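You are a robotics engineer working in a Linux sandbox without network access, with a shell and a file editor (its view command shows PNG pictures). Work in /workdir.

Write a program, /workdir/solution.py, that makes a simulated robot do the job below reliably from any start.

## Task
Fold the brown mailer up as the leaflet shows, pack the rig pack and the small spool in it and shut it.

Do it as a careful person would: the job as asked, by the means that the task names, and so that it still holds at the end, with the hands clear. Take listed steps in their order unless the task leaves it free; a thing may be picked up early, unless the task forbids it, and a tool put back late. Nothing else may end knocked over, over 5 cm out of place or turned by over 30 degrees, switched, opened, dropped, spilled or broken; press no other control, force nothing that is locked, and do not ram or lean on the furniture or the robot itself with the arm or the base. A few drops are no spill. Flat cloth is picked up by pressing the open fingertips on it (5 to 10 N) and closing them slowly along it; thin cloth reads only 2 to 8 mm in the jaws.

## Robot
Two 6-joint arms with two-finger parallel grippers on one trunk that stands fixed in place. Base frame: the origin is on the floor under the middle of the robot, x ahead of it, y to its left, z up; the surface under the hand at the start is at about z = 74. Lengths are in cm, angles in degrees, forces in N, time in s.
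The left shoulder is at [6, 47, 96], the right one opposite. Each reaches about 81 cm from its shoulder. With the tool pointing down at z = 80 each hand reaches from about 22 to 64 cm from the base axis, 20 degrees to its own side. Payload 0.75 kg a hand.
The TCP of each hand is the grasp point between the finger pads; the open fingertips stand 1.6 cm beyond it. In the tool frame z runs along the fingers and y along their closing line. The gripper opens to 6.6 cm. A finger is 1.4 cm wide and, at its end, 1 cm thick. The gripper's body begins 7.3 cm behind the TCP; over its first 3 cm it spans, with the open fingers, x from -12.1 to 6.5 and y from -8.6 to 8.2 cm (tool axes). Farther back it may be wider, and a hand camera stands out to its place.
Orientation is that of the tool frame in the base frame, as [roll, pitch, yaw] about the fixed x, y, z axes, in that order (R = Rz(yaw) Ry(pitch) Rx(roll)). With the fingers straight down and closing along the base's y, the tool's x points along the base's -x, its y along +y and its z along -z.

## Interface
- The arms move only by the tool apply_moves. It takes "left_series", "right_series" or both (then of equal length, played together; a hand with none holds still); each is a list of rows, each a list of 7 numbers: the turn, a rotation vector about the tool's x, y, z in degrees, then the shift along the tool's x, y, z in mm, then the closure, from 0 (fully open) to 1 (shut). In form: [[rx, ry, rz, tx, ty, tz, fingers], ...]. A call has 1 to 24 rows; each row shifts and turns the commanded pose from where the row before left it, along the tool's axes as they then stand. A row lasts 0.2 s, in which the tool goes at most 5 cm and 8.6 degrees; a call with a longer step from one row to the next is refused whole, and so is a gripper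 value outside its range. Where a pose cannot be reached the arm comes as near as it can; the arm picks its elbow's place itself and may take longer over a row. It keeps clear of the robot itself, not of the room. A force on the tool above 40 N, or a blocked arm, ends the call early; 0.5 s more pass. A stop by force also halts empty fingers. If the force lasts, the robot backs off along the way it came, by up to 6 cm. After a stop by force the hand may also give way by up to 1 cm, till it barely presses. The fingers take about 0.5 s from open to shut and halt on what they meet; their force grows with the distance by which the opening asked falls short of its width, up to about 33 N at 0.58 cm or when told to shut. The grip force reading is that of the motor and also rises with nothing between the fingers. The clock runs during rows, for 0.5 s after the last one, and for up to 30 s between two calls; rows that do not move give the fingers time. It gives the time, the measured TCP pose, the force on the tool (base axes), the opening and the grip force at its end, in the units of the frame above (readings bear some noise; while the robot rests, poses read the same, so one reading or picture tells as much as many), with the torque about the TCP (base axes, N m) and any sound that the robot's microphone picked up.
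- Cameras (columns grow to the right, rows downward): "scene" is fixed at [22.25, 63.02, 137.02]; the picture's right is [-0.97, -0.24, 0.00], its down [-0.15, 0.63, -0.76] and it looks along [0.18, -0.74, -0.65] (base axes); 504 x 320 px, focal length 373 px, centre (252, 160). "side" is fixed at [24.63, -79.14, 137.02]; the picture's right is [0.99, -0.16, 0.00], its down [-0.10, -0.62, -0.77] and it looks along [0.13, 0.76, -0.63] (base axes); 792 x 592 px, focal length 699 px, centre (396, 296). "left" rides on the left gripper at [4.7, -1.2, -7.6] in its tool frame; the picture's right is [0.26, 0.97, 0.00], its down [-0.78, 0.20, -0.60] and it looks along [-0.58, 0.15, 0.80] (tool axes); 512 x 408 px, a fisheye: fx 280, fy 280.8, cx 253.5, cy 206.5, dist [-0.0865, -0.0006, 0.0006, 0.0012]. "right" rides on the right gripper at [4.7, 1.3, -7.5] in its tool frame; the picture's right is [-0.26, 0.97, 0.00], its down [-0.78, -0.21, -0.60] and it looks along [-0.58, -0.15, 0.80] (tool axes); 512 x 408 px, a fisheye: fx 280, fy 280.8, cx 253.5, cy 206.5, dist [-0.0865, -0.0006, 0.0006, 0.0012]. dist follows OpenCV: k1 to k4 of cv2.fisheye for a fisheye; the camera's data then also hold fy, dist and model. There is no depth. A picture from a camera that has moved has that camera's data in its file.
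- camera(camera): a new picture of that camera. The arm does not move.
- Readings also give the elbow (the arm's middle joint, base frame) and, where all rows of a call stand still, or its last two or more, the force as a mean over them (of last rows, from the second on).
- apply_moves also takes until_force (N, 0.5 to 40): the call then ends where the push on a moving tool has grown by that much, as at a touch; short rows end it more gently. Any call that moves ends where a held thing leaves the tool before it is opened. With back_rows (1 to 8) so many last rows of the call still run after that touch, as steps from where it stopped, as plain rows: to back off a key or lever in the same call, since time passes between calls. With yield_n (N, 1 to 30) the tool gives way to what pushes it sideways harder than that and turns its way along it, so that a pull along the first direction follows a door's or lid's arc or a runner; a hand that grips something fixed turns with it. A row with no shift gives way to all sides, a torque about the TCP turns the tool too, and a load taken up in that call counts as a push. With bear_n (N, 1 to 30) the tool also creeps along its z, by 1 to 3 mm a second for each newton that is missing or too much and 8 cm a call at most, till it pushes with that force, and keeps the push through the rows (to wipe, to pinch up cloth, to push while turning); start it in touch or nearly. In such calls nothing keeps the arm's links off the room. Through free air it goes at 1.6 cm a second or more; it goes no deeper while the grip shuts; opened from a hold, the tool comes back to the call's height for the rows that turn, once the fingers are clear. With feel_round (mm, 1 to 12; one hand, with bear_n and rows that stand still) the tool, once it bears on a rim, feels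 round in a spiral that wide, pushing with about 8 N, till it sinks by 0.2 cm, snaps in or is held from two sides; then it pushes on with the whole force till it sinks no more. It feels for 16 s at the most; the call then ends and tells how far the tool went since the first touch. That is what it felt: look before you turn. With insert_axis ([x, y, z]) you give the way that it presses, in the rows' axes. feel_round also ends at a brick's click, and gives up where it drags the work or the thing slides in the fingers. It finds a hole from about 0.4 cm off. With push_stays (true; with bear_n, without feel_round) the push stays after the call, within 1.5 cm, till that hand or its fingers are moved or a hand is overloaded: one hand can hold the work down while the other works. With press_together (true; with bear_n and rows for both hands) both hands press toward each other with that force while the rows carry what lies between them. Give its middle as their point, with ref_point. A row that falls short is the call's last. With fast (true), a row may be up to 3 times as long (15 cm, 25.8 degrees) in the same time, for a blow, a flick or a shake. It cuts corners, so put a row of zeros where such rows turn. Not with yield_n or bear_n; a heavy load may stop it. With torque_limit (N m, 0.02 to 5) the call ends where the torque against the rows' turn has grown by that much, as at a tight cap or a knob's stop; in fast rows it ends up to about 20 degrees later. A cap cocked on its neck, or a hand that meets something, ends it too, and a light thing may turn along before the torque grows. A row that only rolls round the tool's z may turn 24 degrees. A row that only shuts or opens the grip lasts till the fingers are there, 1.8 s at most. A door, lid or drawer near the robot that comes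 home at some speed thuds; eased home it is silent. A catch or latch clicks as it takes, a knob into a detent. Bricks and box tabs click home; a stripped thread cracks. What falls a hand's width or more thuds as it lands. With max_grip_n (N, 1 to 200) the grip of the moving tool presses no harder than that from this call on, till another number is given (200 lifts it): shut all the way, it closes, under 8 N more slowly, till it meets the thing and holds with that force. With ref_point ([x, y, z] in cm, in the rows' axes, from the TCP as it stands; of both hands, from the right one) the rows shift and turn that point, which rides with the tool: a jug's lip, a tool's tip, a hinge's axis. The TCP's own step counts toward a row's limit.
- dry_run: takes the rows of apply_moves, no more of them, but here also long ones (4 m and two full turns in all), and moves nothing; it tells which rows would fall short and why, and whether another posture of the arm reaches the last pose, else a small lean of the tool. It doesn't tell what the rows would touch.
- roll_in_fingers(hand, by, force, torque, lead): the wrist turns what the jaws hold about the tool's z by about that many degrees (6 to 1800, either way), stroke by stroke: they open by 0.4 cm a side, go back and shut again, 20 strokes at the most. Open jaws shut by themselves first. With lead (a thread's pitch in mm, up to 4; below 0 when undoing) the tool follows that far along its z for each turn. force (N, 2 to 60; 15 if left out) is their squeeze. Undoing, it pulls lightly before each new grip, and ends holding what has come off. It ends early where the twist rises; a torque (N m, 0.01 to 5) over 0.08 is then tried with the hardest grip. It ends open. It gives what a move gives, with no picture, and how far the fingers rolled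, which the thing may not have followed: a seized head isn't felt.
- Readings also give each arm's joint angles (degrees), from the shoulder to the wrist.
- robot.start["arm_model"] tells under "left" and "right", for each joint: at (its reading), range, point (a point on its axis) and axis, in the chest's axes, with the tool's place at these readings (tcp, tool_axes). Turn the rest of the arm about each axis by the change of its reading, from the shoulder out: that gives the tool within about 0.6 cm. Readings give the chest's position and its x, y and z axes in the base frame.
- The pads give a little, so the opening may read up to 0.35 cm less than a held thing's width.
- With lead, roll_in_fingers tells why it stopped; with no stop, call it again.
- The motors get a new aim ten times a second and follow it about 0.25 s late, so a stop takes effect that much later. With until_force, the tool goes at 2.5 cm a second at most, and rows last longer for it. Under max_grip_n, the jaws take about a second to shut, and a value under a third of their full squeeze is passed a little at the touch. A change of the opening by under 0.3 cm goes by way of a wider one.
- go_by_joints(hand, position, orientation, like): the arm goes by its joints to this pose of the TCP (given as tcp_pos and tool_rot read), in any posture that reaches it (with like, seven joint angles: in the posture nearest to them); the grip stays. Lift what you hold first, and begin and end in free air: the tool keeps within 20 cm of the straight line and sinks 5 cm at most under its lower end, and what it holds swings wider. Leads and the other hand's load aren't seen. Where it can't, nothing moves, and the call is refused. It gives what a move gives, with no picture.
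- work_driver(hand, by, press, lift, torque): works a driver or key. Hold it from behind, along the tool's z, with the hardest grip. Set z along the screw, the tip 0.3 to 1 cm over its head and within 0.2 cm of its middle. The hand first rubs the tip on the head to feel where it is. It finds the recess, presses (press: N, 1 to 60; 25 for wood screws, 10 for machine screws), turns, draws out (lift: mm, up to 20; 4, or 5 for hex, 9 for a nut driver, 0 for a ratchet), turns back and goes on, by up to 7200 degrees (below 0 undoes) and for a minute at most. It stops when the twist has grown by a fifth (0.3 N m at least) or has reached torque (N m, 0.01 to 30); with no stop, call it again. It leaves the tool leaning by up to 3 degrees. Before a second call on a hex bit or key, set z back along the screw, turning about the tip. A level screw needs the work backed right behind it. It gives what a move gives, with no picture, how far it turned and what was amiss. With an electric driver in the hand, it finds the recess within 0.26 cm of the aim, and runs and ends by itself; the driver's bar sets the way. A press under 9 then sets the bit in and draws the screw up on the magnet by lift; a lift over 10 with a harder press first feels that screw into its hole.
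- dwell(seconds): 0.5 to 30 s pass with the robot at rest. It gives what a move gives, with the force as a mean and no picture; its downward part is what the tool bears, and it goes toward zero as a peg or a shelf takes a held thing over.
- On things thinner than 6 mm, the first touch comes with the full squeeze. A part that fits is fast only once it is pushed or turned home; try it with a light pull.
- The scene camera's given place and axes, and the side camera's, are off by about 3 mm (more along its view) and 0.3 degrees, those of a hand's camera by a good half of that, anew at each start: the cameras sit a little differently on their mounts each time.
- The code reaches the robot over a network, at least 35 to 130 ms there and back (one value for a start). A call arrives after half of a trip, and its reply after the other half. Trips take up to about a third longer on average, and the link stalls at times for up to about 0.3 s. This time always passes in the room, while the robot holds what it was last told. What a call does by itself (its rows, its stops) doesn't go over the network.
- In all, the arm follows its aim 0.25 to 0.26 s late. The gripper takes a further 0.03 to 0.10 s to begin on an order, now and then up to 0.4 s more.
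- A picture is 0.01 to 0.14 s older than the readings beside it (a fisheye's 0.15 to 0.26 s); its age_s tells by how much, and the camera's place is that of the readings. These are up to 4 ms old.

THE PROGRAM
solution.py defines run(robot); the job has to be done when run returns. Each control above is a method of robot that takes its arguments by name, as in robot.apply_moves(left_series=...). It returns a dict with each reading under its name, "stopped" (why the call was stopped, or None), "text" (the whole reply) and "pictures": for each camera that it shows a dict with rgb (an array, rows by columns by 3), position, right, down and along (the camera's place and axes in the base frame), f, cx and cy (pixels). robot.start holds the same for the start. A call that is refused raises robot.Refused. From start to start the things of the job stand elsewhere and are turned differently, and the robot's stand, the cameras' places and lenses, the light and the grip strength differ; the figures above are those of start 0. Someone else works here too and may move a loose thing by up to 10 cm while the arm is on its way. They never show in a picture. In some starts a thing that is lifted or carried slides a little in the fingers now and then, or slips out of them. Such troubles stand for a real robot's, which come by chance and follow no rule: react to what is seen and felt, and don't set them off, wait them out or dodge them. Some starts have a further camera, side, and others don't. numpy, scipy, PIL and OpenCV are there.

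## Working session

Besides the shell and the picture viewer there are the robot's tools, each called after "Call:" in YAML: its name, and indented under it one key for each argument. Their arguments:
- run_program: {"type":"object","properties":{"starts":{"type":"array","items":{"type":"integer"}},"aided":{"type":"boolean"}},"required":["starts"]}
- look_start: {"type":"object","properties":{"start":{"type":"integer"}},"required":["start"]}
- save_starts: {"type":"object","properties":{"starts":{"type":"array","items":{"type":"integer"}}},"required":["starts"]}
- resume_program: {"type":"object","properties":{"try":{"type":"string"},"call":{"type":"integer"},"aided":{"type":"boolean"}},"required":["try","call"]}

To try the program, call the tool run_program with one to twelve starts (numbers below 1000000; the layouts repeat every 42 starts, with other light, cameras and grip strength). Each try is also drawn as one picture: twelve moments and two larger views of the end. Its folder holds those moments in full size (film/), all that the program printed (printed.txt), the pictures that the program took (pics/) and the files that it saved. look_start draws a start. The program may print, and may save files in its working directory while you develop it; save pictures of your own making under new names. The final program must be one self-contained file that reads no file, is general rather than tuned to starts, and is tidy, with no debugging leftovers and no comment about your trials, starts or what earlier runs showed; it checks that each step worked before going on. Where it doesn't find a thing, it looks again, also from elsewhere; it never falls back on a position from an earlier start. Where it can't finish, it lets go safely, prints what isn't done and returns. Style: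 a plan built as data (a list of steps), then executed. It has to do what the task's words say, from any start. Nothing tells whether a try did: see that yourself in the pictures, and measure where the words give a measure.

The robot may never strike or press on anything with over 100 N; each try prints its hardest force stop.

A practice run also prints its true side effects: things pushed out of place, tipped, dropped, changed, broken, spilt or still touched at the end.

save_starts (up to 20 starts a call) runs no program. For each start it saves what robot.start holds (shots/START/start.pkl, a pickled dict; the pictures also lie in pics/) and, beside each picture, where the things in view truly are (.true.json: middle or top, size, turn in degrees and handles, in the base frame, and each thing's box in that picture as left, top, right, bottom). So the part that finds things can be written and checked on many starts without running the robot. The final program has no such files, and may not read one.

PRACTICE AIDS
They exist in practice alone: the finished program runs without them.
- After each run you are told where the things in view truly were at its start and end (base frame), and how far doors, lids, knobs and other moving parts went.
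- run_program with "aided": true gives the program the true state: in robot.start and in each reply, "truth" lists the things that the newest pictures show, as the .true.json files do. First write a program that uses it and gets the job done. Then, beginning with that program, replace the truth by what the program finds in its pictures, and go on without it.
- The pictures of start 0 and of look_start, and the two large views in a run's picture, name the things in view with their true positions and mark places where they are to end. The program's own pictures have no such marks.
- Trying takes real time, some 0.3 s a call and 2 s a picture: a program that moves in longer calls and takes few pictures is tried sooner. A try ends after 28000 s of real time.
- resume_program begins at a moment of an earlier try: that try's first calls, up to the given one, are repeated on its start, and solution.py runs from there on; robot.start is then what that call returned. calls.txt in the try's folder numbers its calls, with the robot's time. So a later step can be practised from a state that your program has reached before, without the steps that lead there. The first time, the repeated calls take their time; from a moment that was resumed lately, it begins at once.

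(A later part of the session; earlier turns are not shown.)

Call:
run_program:
  starts: [140,141,142,143,144,145,146,147,148,149,150,151]

```text
start 140: the program ran to its end; ended at 688 s after 430 calls; force stops 0; side effects: none; picture: runs/101_start140/film.png
truly, at the start (base frame, cm): brown mailer middle [32.6, 14.0, 74.1], turned -66.0 degrees; rig pack middle [38.7, -14.3, 75.7], turned -38.0 degrees; brown mailer inside top [32.9, 14.2, 74.3], turned -66.0 degrees; small spool middle [32.9, -21.6, 75.7], turned -38.0 degrees; brown mailer back wall middle [39.9, 17.3, 74.1], turned to -0.0 degrees (shut 90.0, open 0.0); brown mailer left back ear middle [35.4, 27.0, 74.1], turned to 0.0 degrees (shut 90.0, open 0.0); brown mailer lid middle [47.1, 20.4, 74.1], turned to -0.0 degrees (shut 90.0, open 0.0); brown mailer left lid wing middle [43.2, 29.4, 74.1], turned to 0.0 degrees (shut 90.0, open 0.0); brown mailer left outer wall middle [27.8, 24.8, 74.1], turned to -0.0 degrees (shut 90.0, open 0.0); brown mailer tuck flap middle [54.0, 23.5, 74.1], turned to -0.0 degrees (shut 90.0, open 0.0); brown mailer left wall top middle [26.5, 27.7, 74.1], turned to -0.0 degrees (shut 90.0, open 0.0); brown mailer right lid wing middle [51.1, 11.5, 74.1], turned to 0.0 degrees (shut 90.0, open 0.0); brown mailer right back ear middle [44.1, 7.4, 74.1], turned to 0.0 degrees (shut 90.0, open 0.0); brown mailer left inner wall middle [25.2, 30.6, 74.1], turned to -0.0 degrees (shut 90.0, open 0.0); brown mailer front wall middle [25.2, 10.8, 74.1], turned to 0.0 degrees (shut 90.0, open 0.0); brown mailer left front ear middle [21.0, 20.6, 74.1], turned to -0.0 degrees (shut 90.0, open 0.0)
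truly, at the end (base frame, cm): brown mailer middle [32.7, 11.3, 74.1], turned -102.0 degrees; red beaded hook middle [45.9, -36.2, 75.6], turned -76.0 degrees; blue beaded hook middle [36.2, -37.6, 75.6], turned -96.0 degrees; red rig braid middle [45.8, -46.9, 75.0]; blue rig braid middle [37.0, -47.8, 75.0]; rig parts board middle [37.0, -47.5, 74.7], turned -90.0 degrees; yellow beaded hook middle [27.7, -35.8, 75.6], turned -82.0 degrees; yellow rig braid middle [29.1, -46.3, 75.0]; brown mailer left wall top middle [34.6, 19.7, 79.9], turned to 91.3 degrees (shut 90.0, open 0.0); red lead weight middle [46.0, -55.7, 75.7], turned -95.0 degrees; blue lead weight middle [37.0, -57.2, 75.7], turned -80.0 degrees; yellow lead weight middle [29.6, -54.7, 75.7], turned -104.0 degrees; brown mailer left outer wall middle [34.6, 20.0, 77.1], turned to 89.5 degrees (shut 90.0, open 0.0); brown mailer left lid wing middle [34.9, 18.6, 77.7], turned to 94.7 degrees (shut 90.0, open 0.0); brown mailer left inner wall middle [34.5, 19.3, 77.1], turned to 88.0 degrees (shut 90.0, open 0.0); brown mailer left front ear middle [31.4, 20.3, 77.1], turned to 89.4 degrees (shut 90.0, open 0.0)
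truly, parts that move: brown mailer back wall turns from 90 (shut) to 0 (open) degrees: -0 at the start, -0.3 to 133.2 on the way, 86.4 at the end; brown mailer left back ear turns from 90 (shut) to 0 (open) degrees: 0 at the start, -13.6 to 167.4 on the way, 89.4 at the end; brown mailer lid turns from 90 (shut) to 0 (open) degrees: -0 at the start, -79.2 to 95 on the way, 95 at the end; brown mailer left lid wing turns from 90 (shut) to 0 (open) degrees: 0 at the start, 0 to 166.3 on the way, 94.7 at the end; brown mailer left outer wall turns from 90 (shut) to 0 (open) degrees: -0 at the start, -0 to 90.5 on the way, 89.5 at the end; brown mailer tuck flap turns from 90 (shut) to 0 (open) degrees: -0 at the start, -3.2 to 102.7 on the way, 83.7 at the end; brown mailer left wall top turns from 90 (shut) to 0 (open) degrees: -0 at the start, -0.1 to 98.7 on the way, 91.3 at the end; brown mailer right lid wing turns from 90 (shut) to 0 (open) degrees: 0 at the start, 0 to 172 on the way, 103.2 at the end
0 s: survey
68 s: drag
78 s: ratchet back earL
90 s: ratchet back earL
102 s: carry
117 s: ratchet front
131 s: ratchet front
143 s: crease front
180 s: raise back
223 s: hold back
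252 s: recline
269 s: fold ear back earL
290 s: fold ear front earL
306 s: fold ear front earL
322 s: right front
338 s: close left
363 s: seat L
371 s: tip up
392 s: fold ear back earR
410 s: fold ear front earR
428 s: close right
466 s: seat R
474 s: pack rig pack
509 s: pack small spool
536 s: hold lid
561 s: clasp lid
583 s: fold wing
608 s: curl tuck
636 s: prop
650 s: tuck in
669 s: press lid

start 141: the program ran to its end; ended at 254 s after 172 calls; force stops 0; side effects: none; picture: runs/101_start141/film.png
truly, at the start (base frame, cm): brown mailer middle [39.6, 14.5, 74.1], turned -63.0 degrees; rig pack middle [42.2, -14.9, 75.7], turned 35.0 degrees; brown mailer inside top [40.0, 14.7, 74.3], turned -63.0 degrees; small spool middle [47.5, -22.5, 75.7], turned 35.0 degrees; brown mailer left outer wall middle [34.3, 25.0, 74.1], turned to -0.0 degrees (shut 90.0, open 0.0); brown mailer left wall top middle [32.8, 27.9, 74.1], turned to -0.0 degrees (shut 90.0, open 0.0); brown mailer left front ear middle [27.7, 20.5, 74.1], turned to -0.0 degrees (shut 90.0, open 0.0); brown mailer left back ear middle [41.8, 27.7, 74.1], turned to 0.0 degrees (shut 90.0, open 0.0); brown mailer front wall middle [32.5, 10.9, 74.1], turned to 0.0 degrees (shut 90.0, open 0.0); brown mailer back wall middle [46.8, 18.2, 74.1], turned to -0.0 degrees (shut 90.0, open 0.0); brown mailer left inner wall middle [31.4, 30.7, 74.1], turned to -0.0 degrees (shut 90.0, open 0.0); brown mailer left lid wing middle [49.4, 30.5, 74.1], turned to 0.0 degrees (shut 90.0, open 0.0); brown mailer lid middle [53.8, 21.8, 74.1], turned to -0.0 degrees (shut 90.0, open 0.0); brown mailer right outer wall middle [44.9, 4.1, 74.1], turned to -0.0 degrees (shut 90.0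, open 0.0); order board middle [44.8, -18.6, 74.4], turned 35.0 degrees; brown mailer right front ear middle [37.4, 1.4, 74.1], turned to -0.0 degrees (shut 90.0, open 0.0)
truly, at the end (base frame, cm): brown mailer middle [37.5, 15.6, 74.1], turned -86.0 degrees; rig pack middle [42.2, -14.9, 75.7], turned 35.0 degrees; brown mailer inside top [37.9, 15.6, 74.3], turned -86.0 degrees; small spool middle [47.5, -22.5, 75.7], turned 35.0 degrees; brown mailer left lid wing middle [44.7, 25.9, 84.6], turned to 0.5 degrees (shut 90.0, open 0.0); brown mailer tuck flap middle [47.4, 16.3, 91.8], turned to 0.0 degrees (shut 90.0, open 0.0); yellow beaded hook middle [37.7, -35.8, 75.6], turned -82.0 degrees; blue beaded hook middle [46.2, -37.6, 75.6], turned -96.0 degrees; yellow rig braid middle [39.0, -46.3, 75.0]; brown mailer left back ear middle [42.7, 26.7, 76.8], turned to -1.6 degrees (shut 90.0, open 0.0); brown mailer left inner wall middle [36.2, 33.7, 74.2], turned to -0.0 degrees (shut 90.0, open 0.0); blue rig braid middle [47.0, -47.8, 75.0]; brown mailer lid middle [45.4, 16.1, 84.6], turned to 0.0 degrees (shut 90.0, open 0.0); rig parts board middle [47.0, -47.5, 74.7], turned -90.0 degrees; brown mailer left wall top middle [36.5, 30.5, 74.2], turned to -0.0 degrees (shut 90.0, open 0.0); brown mailer left front ear middle [30.9, 25.8, 76.9], turned to -15.3 degrees (shut 90.0, open 0.0)
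truly, parts that move: brown mailer left outer wall turns from 90 (shut) to 0 (open) degrees: -0 at the start, -0 to 0.9 on the way, 0.2 at the end; brown mailer left wall top turns from 90 (shut) to 0 (open) degrees: -0 at the start, -0 to -0 on the way, -0 at the end; brown mailer left front ear turns from 90 (shut) to 0 (open) degrees: -0 at the start, -35.2 to 0.7 on the way, -15.3 at the end; brown mailer left back ear turns from 90 (shut) to 0 (open) degrees: 0 at the start, -15.7 to 82.8 on the way, -1.6 at the end; brown mailer front wall turns from 90 (shut) to 0 (open) degrees: 0 at the start, 0 to 150.6 on the way, 87.4 at the end; brown mailer back wall turns from 90 (shut) to 0 (open) degrees: -0 at the start, -0.1 to 133.8 on the way, 74.9 at the end; brown mailer left inner wall turns from 90 (shut) to 0 (open) degrees: -0 at the start, -0 to -0 on the way, -0 at the end; brown mailer left lid wing turns from 90 (shut) to 0 (open) degrees: 0 at the start, 0 to 0.5 on the way, 0.5 at the end
0 s: survey
66 s: drag
76 s: ratchet back earL
89 s: ratchet back earL
101 s: carry
117 s: ratchet front
132 s: ratchet front
144 s: ratchet front
156 s: crease front
195 s: raise back
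228 s: hold back
Trying again: the right arm has no room for the joints.
228 s: hold back
Trying again: the right arm has no room for the joints.
228 s: hold back
Trying again: the right arm has no room for the joints.
228 s: hold back
Trying again: the right arm has no room for the joints.
228 s: hold back
Trying again: the right arm has no room for the joints.
228 s: hold back
Trying again: the right arm has no room for the joints.
228 s: hold back
Trying again: the right arm has no room for the joints.
228 s: hold back
Trying again: the right arm has no room for the joints.
Not done: closing the left side, closing the right side, packing the rig pack, packing the small spool, folding the wings and the tuck flap in and shutting the lid.

start 142: the program ran to its end; ended at 622 s after 435 calls; force stops 0; side effects: none; picture: runs/101_start142/film.png
truly, at the start (base frame, cm): brown mailer middle [36.7, 28.5, 74.1], turned -79.0 degrees; rig pack middle [59.1, -5.6, 75.7], turned -150.0 degrees; brown mailer inside top [37.1, 28.6, 74.3], turned -79.0 degrees; small spool middle [54.4, 2.5, 75.7], turned -150.0 degrees; rig keeper middle [41.0, -73.0, 75.3], turned -90.0 degrees; blue lead weight middle [42.0, -47.2, 75.7], turned -80.0 degrees; yellow lead weight middle [34.6, -44.7, 75.7], turned -104.0 degrees; red lead weight middle [51.0, -45.7, 75.7], turned -95.0 degrees; brown mailer left back ear middle [42.3, 40.6, 74.1], turned to 0.0 degrees (shut 90.0, open 0.0); blue rig braid middle [42.0, -37.8, 75.0]; rig parts board middle [42.0, -37.5, 74.7], turned -90.0 degrees; brown mailer left wall top middle [33.8, 43.2, 74.1], turned to -0.0 degrees (shut 90.0, open 0.0); brown mailer left outer wall middle [34.4, 40.0, 74.1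], turned to -0.0 degrees (shut 90.0, open 0.0); brown mailer left lid wing middle [50.4, 41.2, 74.1], turned to 0.0 degrees (shut 90.0, open 0.0); brown mailer left inner wall middle [33.1, 46.3, 74.1], turned to -0.0 degrees (shut 90.0, open 0.0); yellow rig braid middle [34.0, -36.3, 75.0]
truly, at the end (base frame, cm): brown mailer middle [31.2, 9.5, 74.1], turned -93.0 degrees; rig pack middle [59.8, -5.6, 75.7], turned -155.0 degrees; brown mailer inside top [31.6, 9.4, 74.3], turned -93.0 degrees; small spool middle [55.7, 2.7, 75.7], turned -154.0 degrees; blue rig braid middle [42.0, -37.8, 75.0]; blue lead weight middle [42.0, -47.2, 75.7], turned -80.0 degrees; yellow lead weight middle [34.6, -44.7, 75.7], turned -104.0 degrees; rig parts board middle [42.0, -37.5, 74.7], turned -90.0 degrees; brown mailer left lid wing middle [40.6, 18.8, 83.5], turned to 0.3 degrees (shut 90.0, open 0.0); yellow rig braid middle [34.0, -36.3, 75.0]; blue beaded hook middle [41.2, -27.6, 75.6], turned -96.0 degrees; red lead weight middle [51.0, -45.7, 75.7], turned -95.0 degrees; red rig braid middle [50.8, -36.9, 75.0]; yellow beaded hook middle [32.7, -25.8, 75.6], turned -82.0 degrees; red beaded hook middle [50.9, -26.2, 75.6], turned -76.0 degrees; brown mailer left wall top middle [31.6, 18.0, 80.0], turned to 86.7 degrees (shut 90.0, open 0.0)
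truly, parts that move: brown mailer left back ear turns from 90 (shut) to 0 (open) degrees: 0 at the start, -15.9 to 165.3 on the way, 89.4 at the end; brown mailer left wall top turns from 90 (shut) to 0 (open) degrees: -0 at the start, -0 to 98.3 on the way, 86.7 at the end; brown mailer left outer wall turns from 90 (shut) to 0 (open) degrees: -0 at the start, -0 to 90.5 on the way, 89.5 at the end; brown mailer left lid wing turns from 90 (shut) to 0 (open) degrees: 0 at the start, 0 to 0.5 on the way, 0.3 at the end; brown mailer left inner wall turns from 90 (shut) to 0 (open) degrees: -0 at the start, -0 to 111.1 on the way, 92.5 at the end; brown mailer right inner wall turns from 90 (shut) to 0 (open) degrees: -0 at the start, -0 to 110.8 on the way, 89.1 at the end; brown mailer right wall top turns from 90 (shut) to 0 (open) degrees: -0 at the start, -0.6 to 90.2 on the way, 90.2 at the end; brown mailer right outer wall turns from 90 (shut) to 0 (open) degrees: -0 at the start, -0.1 to 90.5 on the way, 89.5 at the end
0 s: survey
64 s: drag
76 s: ratchet back earL
89 s: ratchet back earL
100 s: carry
116 s: ratchet front
131 s: ratchet front
143 s: ratchet front
154 s: ratchet front
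165 s: ratchet front
177 s: crease front
212 s: carry
228 s: raise back
265 s: hold back
297 s: recline
313 s: fold ear back earL
332 s: fold ear front earL
349 s: fold ear front earL
365 s: right front
382 s: close left
406 s: seat L
414 s: tip up
429 s: fold ear back earR
446 s: fold ear front earR
471 s: fold ear front earR
496 s: fold ear front earR
512 s: fold ear front earR
529 s: close right
567 s: seat R
593 s: pack rig pack
Trying again: the rig pack is not where it was.
608 s: pack rig pack
Trying again: the right arm has no room for the joints.
613 s: pack rig pack
Trying again: the right arm has no room for the joints.
613 s: pack rig pack
Trying again: the right arm has no room for the joints.
613 s: pack rig pack
Trying again: the right arm has no room for the joints.
613 s: pack rig pack
Trying again: the right arm has no room for the joints.
613 s: pack rig pack
Trying again: the right arm has no room for the joints.
613 s: pack rig pack
Trying again: the right arm has no room for the joints.
Not done: packing the rig pack, packing the small spool, folding the wings and the tuck flap in and shutting the lid.

start 143: the program ran to its end; ended at 707 s after 448 calls; force stops 1, the hardest at 40 N; side effects: none; picture: runs/101_start143/film.png
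truly, at the start (base frame, cm): brown mailer middle [29.7, 13.1, 74.1], turned -91.0 degrees; rig pack middle [51.2, -19.0, 75.7], turned -77.0 degrees; brown mailer inside top [30.1, 13.1, 74.3], turned -91.0 degrees; small spool middle [42.1, -21.0, 75.7], turned -77.0 degrees; brown mailer back wall middle [37.8, 12.9, 74.1], turned to -0.0 degrees (shut 90.0, open 0.0); brown mailer left back ear middle [37.9, 23.7, 74.1], turned to 0.0 degrees (shut 90.0, open 0.0); brown mailer lid middle [45.6, 12.7, 74.1], turned to -0.0 degrees (shut 90.0, open 0.0); brown mailer left lid wing middle [45.9, 22.5, 74.1], turned to 0.0 degrees (shut 90.0, open 0.0); brown mailer left outer wall middle [30.0, 24.9, 74.1], turned to -0.0 degrees (shut 90.0, open 0.0); brown mailer left wall top middle [30.1, 28.1, 74.1], turned to -0.0 degrees (shut 90.0, open 0.0); brown mailer right back ear middle [37.3, 2.2, 74.1], turned to 0.0 degrees (shut 90.0, open 0.0); brown mailer tuck flap middle [53.1, 12.5, 74.1], turned to -0.0 degrees (shut 90.0, open 0.0); brown mailer left inner wall middle [30.1, 31.2, 74.1], turned to -0.0 degrees (shut 90.0, open 0.0); brown mailer right lid wing middle [45.4, 2.9, 74.1], turned to 0.0 degrees (shut 90.0, open 0.0); brown mailer front wall middle [21.7, 13.3, 74.1], turned to 0.0 degrees (shut 90.0, open 0.0); brown mailer left front ear middle [22.0, 24.0, 74.1], turned to -0.0 degrees (shut 90.0, open 0.0)
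truly, at the end (base frame, cm): brown mailer middle [32.2, 10.6, 74.1], turned -100.0 degrees; red beaded hook middle [45.9, -41.2, 75.6], turned -76.0 degrees; blue beaded hook middle [36.2, -42.6, 75.6], turned -96.0 degrees; yellow beaded hook middle [27.7, -40.8, 75.6], turned -82.0 degrees; red rig braid middle [45.8, -51.9, 75.0]; blue rig braid middle [37.0, -52.8, 75.0]; rig parts board middle [37.0, -52.5, 74.7], turned -90.0 degrees; brown mailer left wall top middle [33.7, 19.0, 79.9], turned to 92.9 degrees (shut 90.0, open 0.0); yellow rig braid middle [29.0, -51.3, 75.0]; brown mailer left outer wall middle [33.7, 19.3, 77.1], turned to 89.5 degrees (shut 90.0, open 0.0); brown mailer left lid wing middle [33.9, 17.9, 77.9], turned to 95.8 degrees (shut 90.0, open 0.0); brown mailer left inner wall middle [33.6, 18.6, 77.1], turned to 86.4 degrees (shut 90.0, open 0.0); brown mailer left front ear middle [30.5, 19.6, 77.1], turned to 89.4 degrees (shut 90.0, open 0.0); red lead weight middle [46.0, -60.7, 75.7], turned -95.0 degrees; order board middle [46.8, -20.0, 74.4], turned -77.0 degrees; blue lead weight middle [37.0, -62.2, 75.7], turned -80.0 degrees
truly, parts that move: brown mailer back wall turns from 90 (shut) to 0 (open) degrees: -0 at the start, -0.2 to 134.7 on the way, 87.2 at the end; brown mailer left back ear turns from 90 (shut) to 0 (open) degrees: 0 at the start, -14.8 to 155.7 on the way, 89.4 at the end; brown mailer lid turns from 90 (shut) to 0 (open) degrees: -0 at the start, -84.7 to 95.1 on the way, 92.3 at the end; brown mailer left lid wing turns from 90 (shut) to 0 (open) degrees: 0 at the start, 0 to 166.4 on the way, 95.8 at the end; brown mailer left outer wall turns from 90 (shut) to 0 (open) degrees: -0 at the start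, -0 to 90.5 on the way, 89.5 at the end; brown mailer left wall top turns from 90 (shut) to 0 (open) degrees: -0 at the start, -0 to 97.3 on the way, 92.9 at the end; brown mailer right back ear turns from 90 (shut) to 0 (open) degrees: 0 at the start, -1 to 152.6 on the way, 89.4 at the end; brown mailer tuck flap turns from 90 (shut) to 0 (open) degrees: -0 at the start, -2.5 to 105.3 on the way, 86.2 at the end
0 s: survey
68 s: drag
80 s: ratchet back earL
92 s: ratchet back earL
104 s: carry
120 s: ratchet front
Trying again: stopped in row 3 (left hand): the force on the tool passed its limit at 40 N (the readings are from after the stop); the commanded pose is now the measured one.
136 s: ratchet front
151 s: ratchet front
162 s: crease front
204 s: raise back
238 s: hold back
254 s: recline
271 s: fold ear back earL
292 s: fold ear front earL
314 s: fold ear front earL
331 s: right front
348 s: close left
374 s: seat L
383 s: tip up
399 s: fold ear back earR
418 s: fold ear front earR
438 s: close right
484 s: seat R
493 s: pack rig pack
522 s: pack small spool
Trying again: the small spool is not where it was.
530 s: pack small spool
558 s: hold lid
583 s: clasp lid
608 s: fold wing
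628 s: curl tuck
656 s: prop
666 s: tuck in
686 s: press lid

start 144: the program ran to its end; ended at 699 s after 481 calls; force stops 0; side effects: none; picture: runs/101_start144/film.png
truly, at the start (base frame, cm): brown mailer middle [34.1, 11.4, 74.1], turned -73.0 degrees; rig pack middle [55.3, -24.2, 75.7], turned -110.0 degrees; brown mailer inside top [34.4, 11.5, 74.3], turned -73.0 degrees; small spool middle [46.6, -21.0, 75.7], turned -110.0 degrees; brown mailer front wall middle [26.4, 9.0, 74.1], turned to 0.0 degrees (shut 90.0, open 0.0); brown mailer back wall middle [41.8, 13.8, 74.1], turned to -0.0 degrees (shut 90.0, open 0.0); brown mailer left outer wall middle [30.6, 22.6, 74.1], turned to -0.0 degrees (shut 90.0, open 0.0); brown mailer left front ear middle [23.3, 19.3, 74.1], turned to -0.0 degrees (shut 90.0, open 0.0); brown mailer left back ear middle [38.4, 24.0, 74.1], turned to 0.0 degrees (shut 90.0, open 0.0); brown mailer right outer wall middle [37.6, 0.2, 74.1], turned to -0.0 degrees (shut 90.0, open 0.0); brown mailer left wall top middle [29.6, 25.7, 74.1], turned to -0.0 degrees (shut 90.0, open 0.0); brown mailer right front ear middle [29.7, -1.2, 74.1], turned to -0.0 degrees (shut 90.0, open 0.0); brown mailer right back ear middle [44.8, 3.5, 74.1], turned to 0.0 degrees (shut 90.0, open 0.0); brown mailer right wall top middle [38.5, -2.9, 74.1], turned to -0.0 degrees (shut 90.0, open 0.0); brown mailer lid middle [49.3, 16.2, 74.1], turned to -0.0 degrees (shut 90.0, open 0.0); brown mailer left inner wall middle [28.6, 28.7, 74.1], turned to -0.0 degrees (shut 90.0, open 0.0)
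truly, at the end (base frame, cm): brown mailer middle [31.8, 10.6, 74.1], turned -100.0 degrees; blue beaded hook middle [41.2, -42.6, 75.6], turned -96.0 degrees; yellow beaded hook middle [32.7, -40.8, 75.6], turned -82.0 degrees; red beaded hook middle [50.9, -41.2, 75.6], turned -76.0 degrees; blue rig braid middle [42.1, -52.8, 75.0]; yellow rig braid middle [34.1, -51.3, 75.0]; rig parts board middle [42.0, -52.5, 74.7], turned -90.0 degrees; brown mailer left wall top middle [33.2, 19.0, 79.9], turned to 92.1 degrees (shut 90.0, open 0.0); red rig braid middle [50.8, -51.9, 75.0]; brown mailer left outer wall middle [33.3, 19.3, 77.1], turned to 89.5 degrees (shut 90.0, open 0.0); brown mailer left inner wall middle [33.2, 18.6, 77.1], turned to 87.2 degrees (shut 90.0, open 0.0); brown mailer left lid wing middle [33.2, 17.9, 77.6], turned to 98.1 degrees (shut 90.0, open 0.0); order board middle [51.1, -22.7, 74.4], turned -110.0 degrees; brown mailer left front ear middle [30.1, 19.5, 77.1], turned to 89.4 degrees (shut 90.0, open 0.0); yellow lead weight middle [34.6, -59.7, 75.7], turned -104.0 degrees; blue lead weight middle [42.0, -62.2, 75.7], turned -80.0 degrees
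truly, parts that move: brown mailer front wall turns from 90 (shut) to 0 (open) degrees: 0 at the start, 0 to 150.4 on the way, 84.5 at the end; brown mailer back wall turns from 90 (shut) to 0 (open) degrees: -0 at the start, -0.1 to 132.9 on the way, 90.4 at the end; brown mailer left outer wall turns from 90 (shut) to 0 (open) degrees: -0 at the start, -0 to 90.5 on the way, 89.5 at the end; brown mailer left front ear turns from 90 (shut) to 0 (open) degrees: -0 at the start, -34.5 to 154.3 on the way, 89.4 at the end; brown mailer left back ear turns from 90 (shut) to 0 (open) degrees: 0 at the start, -15 to 162.2 on the way, 89.4 at the end; brown mailer right outer wall turns from 90 (shut) to 0 (open) degrees: -0 at the start, -2 to 90.5 on the way, 89.5 at the end; brown mailer left wall top turns from 90 (shut) to 0 (open) degrees: -0 at the start, -0 to 98.7 on the way, 92.1 at the end; brown mailer right front ear turns from 90 (shut) to 0 (open) degrees: -0 at the start, -34.5 to 147.5 on the way, 89.4 at the end
0 s: survey
66 s: drag
76 s: ratchet back earL
88 s: ratchet back earL
100 s: ratchet front
114 s: ratchet front
126 s: ratchet front
137 s: crease front
175 s: carry
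191 s: raise back
224 s: hold back
236 s: recline
252 s: fold ear back earL
274 s: fold ear front earL
292 s: fold ear front earL
309 s: right front
324 s: close left
351 s: seat L
360 s: tip up
384 s: fold ear back earR
403 s: fold ear front earR
421 s: fold ear front earR
437 s: close right
479 s: seat R
487 s: pack rig pack
519 s: pack small spool
548 s: hold lid
575 s: clasp lid
597 s: fold wing
612 s: fold wing
627 s: curl tuck
650 s: prop
658 s: tuck in
680 s: press lid

start 145: the program ran to its end; ended at 734 s after 502 calls; force stops 0; side effects: none; picture: runs/101_start145/film.png
truly, at the start (base frame, cm): brown mailer middle [36.2, 7.5, 74.1], turned -125.0 degrees; rig pack middle [53.7, -23.4, 75.7], turned 35.0 degrees; brown mailer inside top [36.5, 7.3, 74.3], turned -125.0 degrees; small spool middle [59.0, -31.0, 75.7], turned 35.0 degrees; yellow lead weight middle [34.6, -64.7, 75.7], turned -104.0 degrees; blue lead weight middle [42.0, -67.2, 75.7], turned -80.0 degrees; yellow rig braid middle [34.0, -56.3, 75.0]; brown mailer front wall middle [29.6, 12.1, 74.1], turned to 0.0 degrees (shut 90.0, open 0.0); rig keeper middle [41.0, -93.0, 75.3], turned -90.0 degrees; blue rig braid middle [42.0, -57.8, 75.0]; brown mailer back wall middle [42.8, 2.9, 74.1], turned to -0.0 degrees (shut 90.0, open 0.0); rig parts board middle [42.0, -57.5, 74.7], turned -90.0 degrees; brown mailer left outer wall middle [43.0, 17.1, 74.1], turned to -0.0 degrees (shut 90.0, open 0.0); brown mailer left front ear middle [35.9, 20.9, 74.1], turned to -0.0 degrees (shut 90.0, open 0.0); brown mailer right outer wall middle [29.4, -2.1, 74.1], turned to -0.0 degrees (shut 90.0, open 0.0); brown mailer right front ear middle [23.6,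 3.3, 74.1], turned to -0.0 degrees (shut 90.0, open 0.0)
truly, at the end (base frame, cm): brown mailer middle [32.5, 11.0, 74.1], turned -105.0 degrees; blue beaded hook middle [41.2, -47.6, 75.6], turned -96.0 degrees; yellow beaded hook middle [32.7, -45.8, 75.6], turned -82.0 degrees; red beaded hook middle [50.9, -46.2, 75.6], turned -76.0 degrees; brown mailer left wall top middle [34.6, 19.3, 79.9], turned to 90.7 degrees (shut 90.0, open 0.0); yellow rig braid middle [34.0, -56.3, 75.0]; blue rig braid middle [42.0, -57.8, 75.0]; brown mailer left outer wall middle [34.7, 19.6, 77.1], turned to 89.5 degrees (shut 90.0, open 0.0); rig parts board middle [42.0, -57.5, 74.7], turned -90.0 degrees; brown mailer left lid wing middle [34.8, 18.2, 78.0], turned to 93.4 degrees (shut 90.0, open 0.0); brown mailer left back ear middle [37.6, 18.5, 77.1], turned to 89.4 degrees (shut 90.0, open 0.0); brown mailer left inner wall middle [34.5, 18.9, 77.1], turned to 88.6 degrees (shut 90.0, open 0.0); brown mailer left front ear middle [31.5, 20.1, 77.1], turned to 89.4 degrees (shut 90.0, open 0.0); red rig braid middle [50.8, -56.9, 75.0]; order board middle [56.3, -27.0, 74.4], turned 35.0 degrees; yellow lead weight middle [34.6, -64.7, 75.7], turned -104.0 degrees
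truly, parts that move: brown mailer front wall turns from 90 (shut) to 0 (open) degrees: 0 at the start, 0 to 149.6 on the way, 84.5 at the end; brown mailer back wall turns from 90 (shut) to 0 (open) degrees: -0 at the start, -0.3 to 133.8 on the way, 86.1 at the end; brown mailer left outer wall turns from 90 (shut) to 0 (open) degrees: -0 at the start, -0 to 90.5 on the way, 89.5 at the end; brown mailer left front ear turns from 90 (shut) to 0 (open) degrees: -0 at the start, -31 to 146.3 on the way, 89.4 at the end; brown mailer right outer wall turns from 90 (shut) to 0 (open) degrees: -0 at the start, -1.4 to 90.5 on the way, 89.5 at the end; brown mailer right front ear turns from 90 (shut) to 0 (open) degrees: -0 at the start, -31 to 143.8 on the way, 89.4 at the end; brown mailer left inner wall turns from 90 (shut) to 0 (open) degrees: -0 at the start, -0 to 110.2 on the way, 88.6 at the end; brown mailer left wall top turns from 90 (shut) to 0 (open) degrees: -0 at the start, -0 to 98.7 on the way, 90.7 at the end
0 s: survey
71 s: drag
81 s: drag
90 s: drag
99 s: drag
108 s: ratchet back earL
120 s: ratchet back earL
132 s: ratchet back earL
144 s: ratchet back earL
154 s: ratchet back earL
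166 s: carry
182 s: ratchet front
197 s: ratchet front
208 s: ratchet front
220 s: crease front
259 s: raise back
293 s: hold back
306 s: recline
323 s: fold ear back earL
344 s: fold ear front earL
363 s: fold ear front earL
381 s: right front
397 s: close left
422 s: seat L
431 s: tip up
452 s: fold ear back earR
471 s: fold ear front earR
487 s: close right
522 s: seat R
530 s: pack rig pack
564 s: pack small spool
592 s: hold lid
610 s: clasp lid
632 s: fold wing
647 s: curl tuck
675 s: prop
693 s: tuck in
714 s: press lid

start 146: the program ran to its end; ended at 679 s after 455 calls; force stops 0; side effects: none; picture: runs/101_start146/film.png
truly, at the start (base frame, cm): brown mailer middle [34.5, 9.6, 74.1], turned -86.0 degrees; rig pack middle [45.9, -23.6, 75.7], turned 32.0 degrees; brown mailer inside top [34.9, 9.6, 74.3], turned -86.0 degrees; small spool middle [50.8, -31.5, 75.7], turned 32.0 degrees; order board middle [48.3, -27.4, 74.4], turned 32.0 degrees; brown mailer right inner wall middle [35.9, -8.5, 74.1], turned to -0.0 degrees (shut 90.0, open 0.0); brown mailer front wall middle [26.5, 8.9, 74.1], turned to 0.0 degrees (shut 90.0, open 0.0); brown mailer right wall top middle [35.7, -5.4, 74.1], turned to -0.0 degrees (shut 90.0, open 0.0); brown mailer right front ear middle [27.5, -1.8, 74.1], turned to -0.0 degrees (shut 90.0, open 0.0); brown mailer right outer wall middle [35.4, -2.2, 74.1], turned to -0.0 degrees (shut 90.0, open 0.0); brown mailer left front ear middle [25.8, 19.7, 74.1], turned to -0.0 degrees (shut 90.0, open 0.0); brown mailer left outer wall middle [33.6, 21.3, 74.1], turned to -0.0 degrees (shut 90.0, open 0.0); brown mailer back wall middle [42.6, 10.2, 74.1], turned to -0.0 degrees (shut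 90.0, open 0.0); brown mailer right back ear middle [43.2, -0.5, 74.1], turned to 0.0 degrees (shut 90.0, open 0.0); brown mailer left wall top middle [33.4, 24.5, 74.1], turned to -0.0 degrees (shut 90.0, open 0.0); brown mailer left back ear middle [41.6, 20.9, 74.1], turned to 0.0 degrees (shut 90.0, open 0.0)
truly, at the end (base frame, cm): brown mailer middle [32.0, 10.9, 74.1], turned -102.0 degrees; red beaded hook middle [45.9, -46.2, 75.6], turned -76.0 degrees; blue beaded hook middle [36.2, -47.6, 75.6], turned -96.0 degrees; yellow beaded hook middle [27.7, -45.8, 75.6], turned -82.0 degrees; order board middle [48.3, -27.4, 74.4], turned 32.0 degrees; brown mailer left wall top middle [33.7, 19.3, 80.0], turned to 87.7 degrees (shut 90.0, open 0.0); red rig braid middle [45.8, -56.9, 75.0]; blue rig braid middle [37.1, -57.8, 75.0]; rig parts board middle [37.0, -57.5, 74.7], turned -90.0 degrees; brown mailer left outer wall middle [33.8, 19.6, 77.1], turned to 89.5 degrees (shut 90.0, open 0.0); brown mailer left back ear middle [36.8, 18.6, 77.1], turned to 89.4 degrees (shut 90.0, open 0.0); brown mailer left lid wing middle [34.0, 18.2, 78.0], turned to 93.8 degrees (shut 90.0, open 0.0); brown mailer left inner wall middle [33.7, 18.9, 77.2], turned to 91.6 degrees (shut 90.0, open 0.0); brown mailer left front ear middle [30.6, 19.9, 77.1], turned to 89.4 degrees (shut 90.0, open 0.0); yellow rig braid middle [29.1, -56.3, 75.0]; brown mailer lid middle [32.6, 10.8, 80.1], turned to 92.6 degrees (shut 90.0, open 0.0)
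truly, parts that move: brown mailer right inner wall turns from 90 (shut) to 0 (open) degrees: -0 at the start, -0 to 110.4 on the way, 88 at the end; brown mailer front wall turns from 90 (shut) to 0 (open) degrees: 0 at the start, 0 to 149.2 on the way, 83.9 at the end; brown mailer right wall top turns from 90 (shut) to 0 (open) degrees: -0 at the start, -0 to 98.2 on the way, 91.3 at the end; brown mailer right front ear turns from 90 (shut) to 0 (open) degrees: -0 at the start, -29.5 to 143.7 on the way, 89.4 at the end; brown mailer right outer wall turns from 90 (shut) to 0 (open) degrees: -0 at the start, -0.1 to 90.5 on the way, 89.5 at the end; brown mailer left front ear turns from 90 (shut) to 0 (open) degrees: -0 at the start, -29.5 to 152.2 on the way, 89.4 at the end; brown mailer left outer wall turns from 90 (shut) to 0 (open) degrees: -0 at the start, -0 to 90.5 on the way, 89.5 at the end; brown mailer back wall turns from 90 (shut) to 0 (open) degrees: -0 at the start, -0.1 to 134.3 on the way, 85.8 at the end
0 s: survey
67 s: drag
78 s: ratchet back earL
90 s: ratchet back earL
101 s: carry
116 s: ratchet front
131 s: ratchet front
143 s: ratchet front
155 s: crease front
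192 s: raise back
235 s: hold back
252 s: recline
268 s: fold ear back earL
290 s: fold ear front earL
306 s: fold ear front earL
322 s: right front
337 s: close left
363 s: seat L
371 s: tip up
392 s: fold ear back earR
410 s: fold ear front earR
429 s: fold ear front earR
445 s: close right
475 s: seat R
484 s: pack rig pack
518 s: pack small spool
547 s: hold lid
566 s: clasp lid
593 s: fold wing
608 s: curl tuck
630 s: prop
641 s: tuck in
660 s: press lid

start 147: the program ran to its end; ended at 815 s after 553 calls; force stops 1, the hardest at 40 N; side effects: none; picture: runs/101_start147/film.png
truly, at the start (base frame, cm): brown mailer middle [33.6, 16.2, 74.1], turned -98.0 degrees; rig pack middle [47.9, -11.9, 75.7], turned 120.0 degrees; brown mailer inside top [34.0, 16.1, 74.3], turned -98.0 degrees; small spool middle [55.9, -7.2, 75.7], turned 120.0 degrees; order board middle [51.8, -9.6, 74.4], turned 120.0 degrees; brown mailer right inner wall middle [31.1, -1.8, 74.1], turned to -0.0 degrees (shut 90.0, open 0.0); brown mailer right wall top middle [31.5, 1.4, 74.1], turned to -0.0 degrees (shut 90.0, open 0.0); brown mailer right back ear middle [39.9, 4.5, 74.1], turned to 0.0 degrees (shut 90.0, open 0.0); brown mailer right lid wing middle [48.0, 4.2, 74.1], turned to 0.0 degrees (shut 90.0, open 0.0); brown mailer right outer wall middle [32.0, 4.6, 74.1], turned to -0.0 degrees (shut 90.0, open 0.0); brown mailer front wall middle [25.7, 17.3, 74.1], turned to 0.0 degrees (shut 90.0, open 0.0); brown mailer back wall middle [41.6, 15.1, 74.1], turned to -0.0 degrees (shut 90.0, open 0.0); brown mailer right front ear middle [24.3, 6.7, 74.1], turned to -0.0 degrees (shut 90.0, open 0.0); yellow beaded hook middle [32.7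, -35.8, 75.6], turned -82.0 degrees; brown mailer left front ear middle [27.3, 27.9, 74.1], turned to -0.0 degrees (shut 90.0, open 0.0); brown mailer left outer wall middle [35.3, 27.8, 74.1], turned to -0.0 degrees (shut 90.0, open 0.0)
truly, at the end (base frame, cm): brown mailer middle [30.7, 10.5, 74.1], turned -99.0 degrees; blue beaded hook middle [41.2, -37.6, 75.6], turned -96.0 degrees; yellow beaded hook middle [32.7, -35.8, 75.6], turned -82.0 degrees; blue rig braid middle [42.0, -47.8, 75.0]; red beaded hook middle [50.9, -36.2, 75.6], turned -76.0 degrees; yellow rig braid middle [34.1, -46.3, 75.0]; rig parts board middle [42.0, -47.5, 74.7], turned -90.0 degrees; red rig braid middle [50.8, -46.9, 75.0]; yellow lead weight middle [34.6, -54.7, 75.7], turned -104.0 degrees; brown mailer left wall top middle [32.0, 18.9, 79.9], turned to 92.4 degrees (shut 90.0, open 0.0); blue lead weight middle [42.0, -57.2, 75.7], turned -80.0 degrees; red lead weight middle [51.0, -55.7, 75.7], turned -95.0 degrees; brown mailer left outer wall middle [32.1, 19.2, 77.1], turned to 89.5 degrees (shut 90.0, open 0.0); brown mailer left lid wing middle [32.3, 17.8, 77.6], turned to 95.6 degrees (shut 90.0, open 0.0); brown mailer left inner wall middle [32.0, 18.5, 77.1], turned to 86.9 degrees (shut 90.0, open 0.0); brown mailer left front ear middle [28.9, 19.4, 77.1], turned to 89.4 degrees (shut 90.0, open 0.0)
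truly, parts that move: brown mailer right inner wall turns from 90 (shut) to 0 (open) degrees: -0 at the start, -0 to 110.8 on the way, 87 at the end; brown mailer right wall top turns from 90 (shut) to 0 (open) degrees: -0 at the start, -0.1 to 97.6 on the way, 92.3 at the end; brown mailer right back ear turns from 90 (shut) to 0 (open) degrees: 0 at the start, -1.8 to 150.6 on the way, 89.4 at the end; brown mailer right lid wing turns from 90 (shut) to 0 (open) degrees: 0 at the start, 0 to 172 on the way, 103.3 at the end; brown mailer right outer wall turns from 90 (shut) to 0 (open) degrees: -0 at the start, -0.1 to 90.5 on the way, 89.5 at the end; brown mailer front wall turns from 90 (shut) to 0 (open) degrees: 0 at the start, 0 to 154.9 on the way, 84.4 at the end; brown mailer back wall turns from 90 (shut) to 0 (open) degrees: -0 at the start, -0 to 134.9 on the way, 87.7 at the end; brown mailer right front ear turns from 90 (shut) to 0 (open) degrees: -0 at the start, -50.2 to 151 on the way, 89.4 at the end
0 s: survey
67 s: drag
78 s: ratchet back earL
90 s: ratchet back earL
102 s: ratchet back earL
114 s: ratchet back earL
127 s: ratchet back earL
139 s: ratchet back earL
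151 s: drag
160 s: ratchet back earL
172 s: ratchet back earL
183 s: ratchet back earL
193 s: ratchet front
Trying again: stopped in row 6 (left hand): the force on the tool passed its limit at 40 N (the readings are from after the stop); the commanded pose is now the measured one.
208 s: ratchet front
220 s: ratchet front
231 s: ratchet front
242 s: crease front
281 s: raise back
317 s: raise back
331 s: hold back
345 s: recline
379 s: fold ear back earL
401 s: fold ear front earL
420 s: fold ear front earL
438 s: right front
454 s: close left
479 s: seat L
487 s: tip up
502 s: fold ear back earR
519 s: fold ear front earR
537 s: fold ear front earR
554 s: close right
586 s: seat R
595 s: pack rig pack
621 s: pack small spool
645 s: hold lid
670 s: clasp lid
692 s: fold wing
709 s: curl tuck
757 s: prop
775 s: tuck in
794 s: press lid

start 148: the program ran to its end; ended at 433 s after 347 calls; force stops 1, the hardest at 40 N; side effects: none; picture: runs/101_start148/film.png
truly, at the start (base frame, cm): brown mailer middle [30.6, 6.5, 74.1], turned -117.0 degrees; rig pack middle [49.8, -28.5, 75.7], turned -121.0 degrees; brown mailer inside top [31.0, 6.3, 74.3], turned -117.0 degrees; small spool middle [41.8, -23.7, 75.7], turned -121.0 degrees; order board middle [45.9, -26.2, 74.4], turned -121.0 degrees; brown mailer right lid wing middle [40.5, -9.5, 74.1], turned to 0.0 degrees (shut 90.0, open 0.0); brown mailer front wall middle [23.5, 10.1, 74.1], turned to 0.0 degrees (shut 90.0, open 0.0); brown mailer right back ear middle [32.8, -6.7, 74.1], turned to 0.0 degrees (shut 90.0, open 0.0); brown mailer left front ear middle [28.4, 19.6, 74.1], turned to -0.0 degrees (shut 90.0, open 0.0); brown mailer back wall middle [37.8, 2.9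, 74.1], turned to -0.0 degrees (shut 90.0, open 0.0); brown mailer left outer wall middle [35.9, 17.0, 74.1], turned to -0.0 degrees (shut 90.0, open 0.0); brown mailer right inner wall middle [22.4, -9.7, 74.1], turned to -0.0 degrees (shut 90.0, open 0.0); brown mailer right front ear middle [18.7, 0.5, 74.1], turned to -0.0 degrees (shut 90.0, open 0.0); brown mailer right outer wall middle [25.3, -4.0, 74.1], turned to -0.0 degrees (shut 90.0, open 0.0); brown mailer right wall top middle [23.9, -6.9, 74.1], turned to -0.0 degrees (shut 90.0, open 0.0); brown mailer left wall top middle [37.4, 19.9, 74.1], turned to -0.0 degrees (shut 90.0, open 0.0)
truly, at the end (base frame, cm): brown mailer middle [35.8, 15.0, 74.1], turned -91.0 degrees; rig pack middle [49.8, -28.5, 75.7], turned -121.0 degrees; brown mailer inside top [36.2, 15.0, 74.3], turned -91.0 degrees; small spool middle [41.8, -23.7, 75.7], turned -121.0 degrees; brown mailer left lid wing middle [47.8, 24.6, 81.4], turned to 0.4 degrees (shut 90.0, open 0.0); red beaded hook middle [45.9, -46.2, 75.6], turned -76.0 degrees; blue beaded hook middle [36.2, -47.6, 75.6], turned -96.0 degrees; brown mailer left inner wall middle [36.1, 33.1, 74.4], turned to 0.2 degrees (shut 90.0, open 0.0); brown mailer left back ear middle [39.9, 23.3, 77.5], turned to 91.3 degrees (shut 90.0, open 0.0); brown mailer left wall top middle [36.0, 29.9, 74.2], turned to 1.0 degrees (shut 90.0, open 0.0); yellow beaded hook middle [27.7, -45.8, 75.6], turned -82.0 degrees; brown mailer left front ear middle [32.6, 23.5, 77.2], turned to 89.0 degrees (shut 90.0, open 0.0); order board middle [45.9, -26.2, 74.4], turned -121.0 degrees; brown mailer left outer wall middle [36.0, 26.7, 74.2], turned to 0.8 degrees (shut 90.0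, open 0.0); red rig braid middle [45.8, -56.9, 75.0]; blue rig braid middle [37.1, -57.8, 75.0]
truly, parts that move: brown mailer right lid wing turns from 90 (shut) to 0 (open) degrees: 0 at the start, 0 to 31.6 on the way, 17.4 at the end; brown mailer front wall turns from 90 (shut) to 0 (open) degrees: 0 at the start, 0 to 138.3 on the way, 80.9 at the end; brown mailer right back ear turns from 90 (shut) to 0 (open) degrees: 0 at the start, -1.6 to 2.4 on the way, 1.5 at the end; brown mailer left front ear turns from 90 (shut) to 0 (open) degrees: -0 at the start, -5.8 to 156 on the way, 89 at the end; brown mailer back wall turns from 90 (shut) to 0 (open) degrees: -0 at the start, -0.2 to 132.4 on the way, 69.2 at the end; brown mailer left outer wall turns from 90 (shut) to 0 (open) degrees: -0 at the start, -0.2 to 1.4 on the way, 0.8 at the end; brown mailer right inner wall turns from 90 (shut) to 0 (open) degrees: -0 at the start, -0.1 to 1.2 on the way, 0.1 at the end; brown mailer right front ear turns from 90 (shut) to 0 (open) degrees: -0 at the start, -7.1 to 1.4 on the way, -0.7 at the end
0 s: survey
69 s: drag
78 s: drag
87 s: drag
96 s: drag
104 s: ratchet back earL
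117 s: ratchet back earL
128 s: carry
143 s: ratchet front
157 s: ratchet front
169 s: ratchet front
Trying again: stopped in row 8 (left hand): the force on the tool passed its limit at 40 N (the readings are from after the stop); the commanded pose is now the measured one.
182 s: crease front
224 s: carry
243 s: raise back
277 s: hold back
290 s: recline
307 s: fold ear back earL
327 s: fold ear front earL
346 s: right front
360 s: right front
368 s: right front
376 s: right front
384 s: right front
392 s: right front
401 s: right front
410 s: right front
Not done: closing the left side, closing the right side, packing the rig pack, packing the small spool, folding the wings and the tuck flap in and shutting the lid.

start 149: the program ran to its end; ended at 723 s after 469 calls; force stops 1, the hardest at 40 N; side effects: none; picture: runs/101_start149/film.png
truly, at the start (base frame, cm): brown mailer middle [31.3, 25.6, 74.1], turned -81.0 degrees; rig pack middle [43.9, -10.2, 75.7], turned 110.0 degrees; brown mailer inside top [31.7, 25.7, 74.3], turned -81.0 degrees; small spool middle [52.6, -7.1, 75.7], turned 110.0 degrees; brown mailer left outer wall middle [29.5, 37.2, 74.1], turned to -0.0 degrees (shut 90.0, open 0.0); brown mailer left back ear middle [37.4, 37.5, 74.1], turned to 0.0 degrees (shut 90.0, open 0.0); brown mailer left wall top middle [29.0, 40.4, 74.1], turned to -0.0 degrees (shut 90.0, open 0.0); brown mailer back wall middle [39.3, 26.9, 74.1], turned to -0.0 degrees (shut 90.0, open 0.0); brown mailer left front ear middle [21.8, 35.0, 74.1], turned to -0.0 degrees (shut 90.0, open 0.0); brown mailer left inner wall middle [28.5, 43.5, 74.1], turned to -0.0 degrees (shut 90.0, open 0.0); brown mailer front wall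 middle [23.4, 24.4, 74.1], turned to 0.0 degrees (shut 90.0, open 0.0); brown mailer left lid wing middle [45.6, 37.8, 74.1], turned to 0.0 degrees (shut 90.0, open 0.0); brown mailer lid middle [47.1, 28.1, 74.1], turned to -0.0 degrees (shut 90.0, open 0.0); brown mailer right back ear middle [40.8, 16.3, 74.1], turned to 0.0 degrees (shut 90.0, open 0.0); brown mailer right outer wall middle [33.2, 14.0, 74.1], turned to -0.0 degrees (shut 90.0, open 0.0); brown mailer right front ear middle [25.2, 13.8, 74.1], turned to -0.0 degrees (shut 90.0, open 0.0)
truly, at the end (base frame, cm): brown mailer middle [31.8, 10.5, 74.1], turned -100.0 degrees; blue rig braid middle [37.0, -37.8, 75.0]; red lead weight middle [46.0, -45.7, 75.7], turned -95.0 degrees; blue lead weight middle [37.0, -47.2, 75.7], turned -80.0 degrees; red rig braid middle [45.8, -36.9, 75.0]; rig parts board middle [37.0, -37.5, 74.7], turned -90.0 degrees; yellow lead weight middle [29.6, -44.7, 75.7], turned -104.0 degrees; blue beaded hook middle [36.2, -27.6, 75.6], turned -96.0 degrees; yellow rig braid middle [29.0, -36.3, 75.0]; red beaded hook middle [45.9, -26.2, 75.6], turned -76.0 degrees; brown mailer left wall top middle [33.3, 18.9, 79.9], turned to 92.0 degrees (shut 90.0, open 0.0); brown mailer left outer wall middle [33.3, 19.3, 77.1], turned to 89.5 degrees (shut 90.0, open 0.0); yellow beaded hook middle [27.7, -25.8, 75.6], turned -82.0 degrees; brown mailer left lid wing middle [33.3, 17.9, 77.6], turned to 94.2 degrees (shut 90.0, open 0.0); brown mailer left inner wall middle [33.2, 18.6, 77.1], turned to 87.3 degrees (shut 90.0, open 0.0); brown mailer left front ear middle [30.1, 19.5, 77.1], turned to 89.4 degrees (shut 90.0, open 0.0)
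truly, parts that move: brown mailer left outer wall turns from 90 (shut) to 0 (open) degrees: -0 at the start, -0 to 90.5 on the way, 89.5 at the end; brown mailer left back ear turns from 90 (shut) to 0 (open) degrees: 0 at the start, -14.7 to 160.9 on the way, 89.4 at the end; brown mailer left wall top turns from 90 (shut) to 0 (open) degrees: -0 at the start, -0 to 99 on the way, 92 at the end; brown mailer back wall turns from 90 (shut) to 0 (open) degrees: -0 at the start, -0.2 to 134.5 on the way, 89.8 at the end; brown mailer left front ear turns from 90 (shut) to 0 (open) degrees: -0 at the start, -55.8 to 145.6 on the way, 89.4 at the end; brown mailer left inner wall turns from 90 (shut) to 0 (open) degrees: -0 at the start, -0 to 111.2 on the way, 87.3 at the end; brown mailer front wall turns from 90 (shut) to 0 (open) degrees: 0 at the start, 0 to 156.7 on the way, 84.2 at the end; brown mailer left lid wing turns from 90 (shut) to 0 (open) degrees: 0 at the start, 0 to 164.6 on the way, 94.2 at the end
0 s: survey
64 s: drag
75 s: ratchet back earL
88 s: ratchet back earL
99 s: carry
114 s: ratchet front
128 s: ratchet front
Trying again: stopped in row 3 (left hand): the force on the tool passed its limit at 40 N (the readings are from after the stop); the commanded pose is now the measured one.
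140 s: ratchet front
155 s: crease front
198 s: raise back
232 s: raise back
270 s: hold back
281 s: recline
296 s: fold ear back earL
347 s: fold ear front earL
364 s: fold ear front earL
382 s: right front
394 s: close left
421 s: seat L
430 s: tip up
444 s: fold ear back earR
462 s: fold ear front earR
482 s: fold ear front earR
498 s: close right
535 s: seat R
544 s: pack rig pack
572 s: pack small spool
596 s: hold lid
614 s: clasp lid
636 s: fold wing
650 s: curl tuck
672 s: prop
682 s: tuck in
703 s: press lid

start 150: the program ran to its end; ended at 875 s after 522 calls; force stops 0; side effects: none; picture: runs/101_start150/film.png
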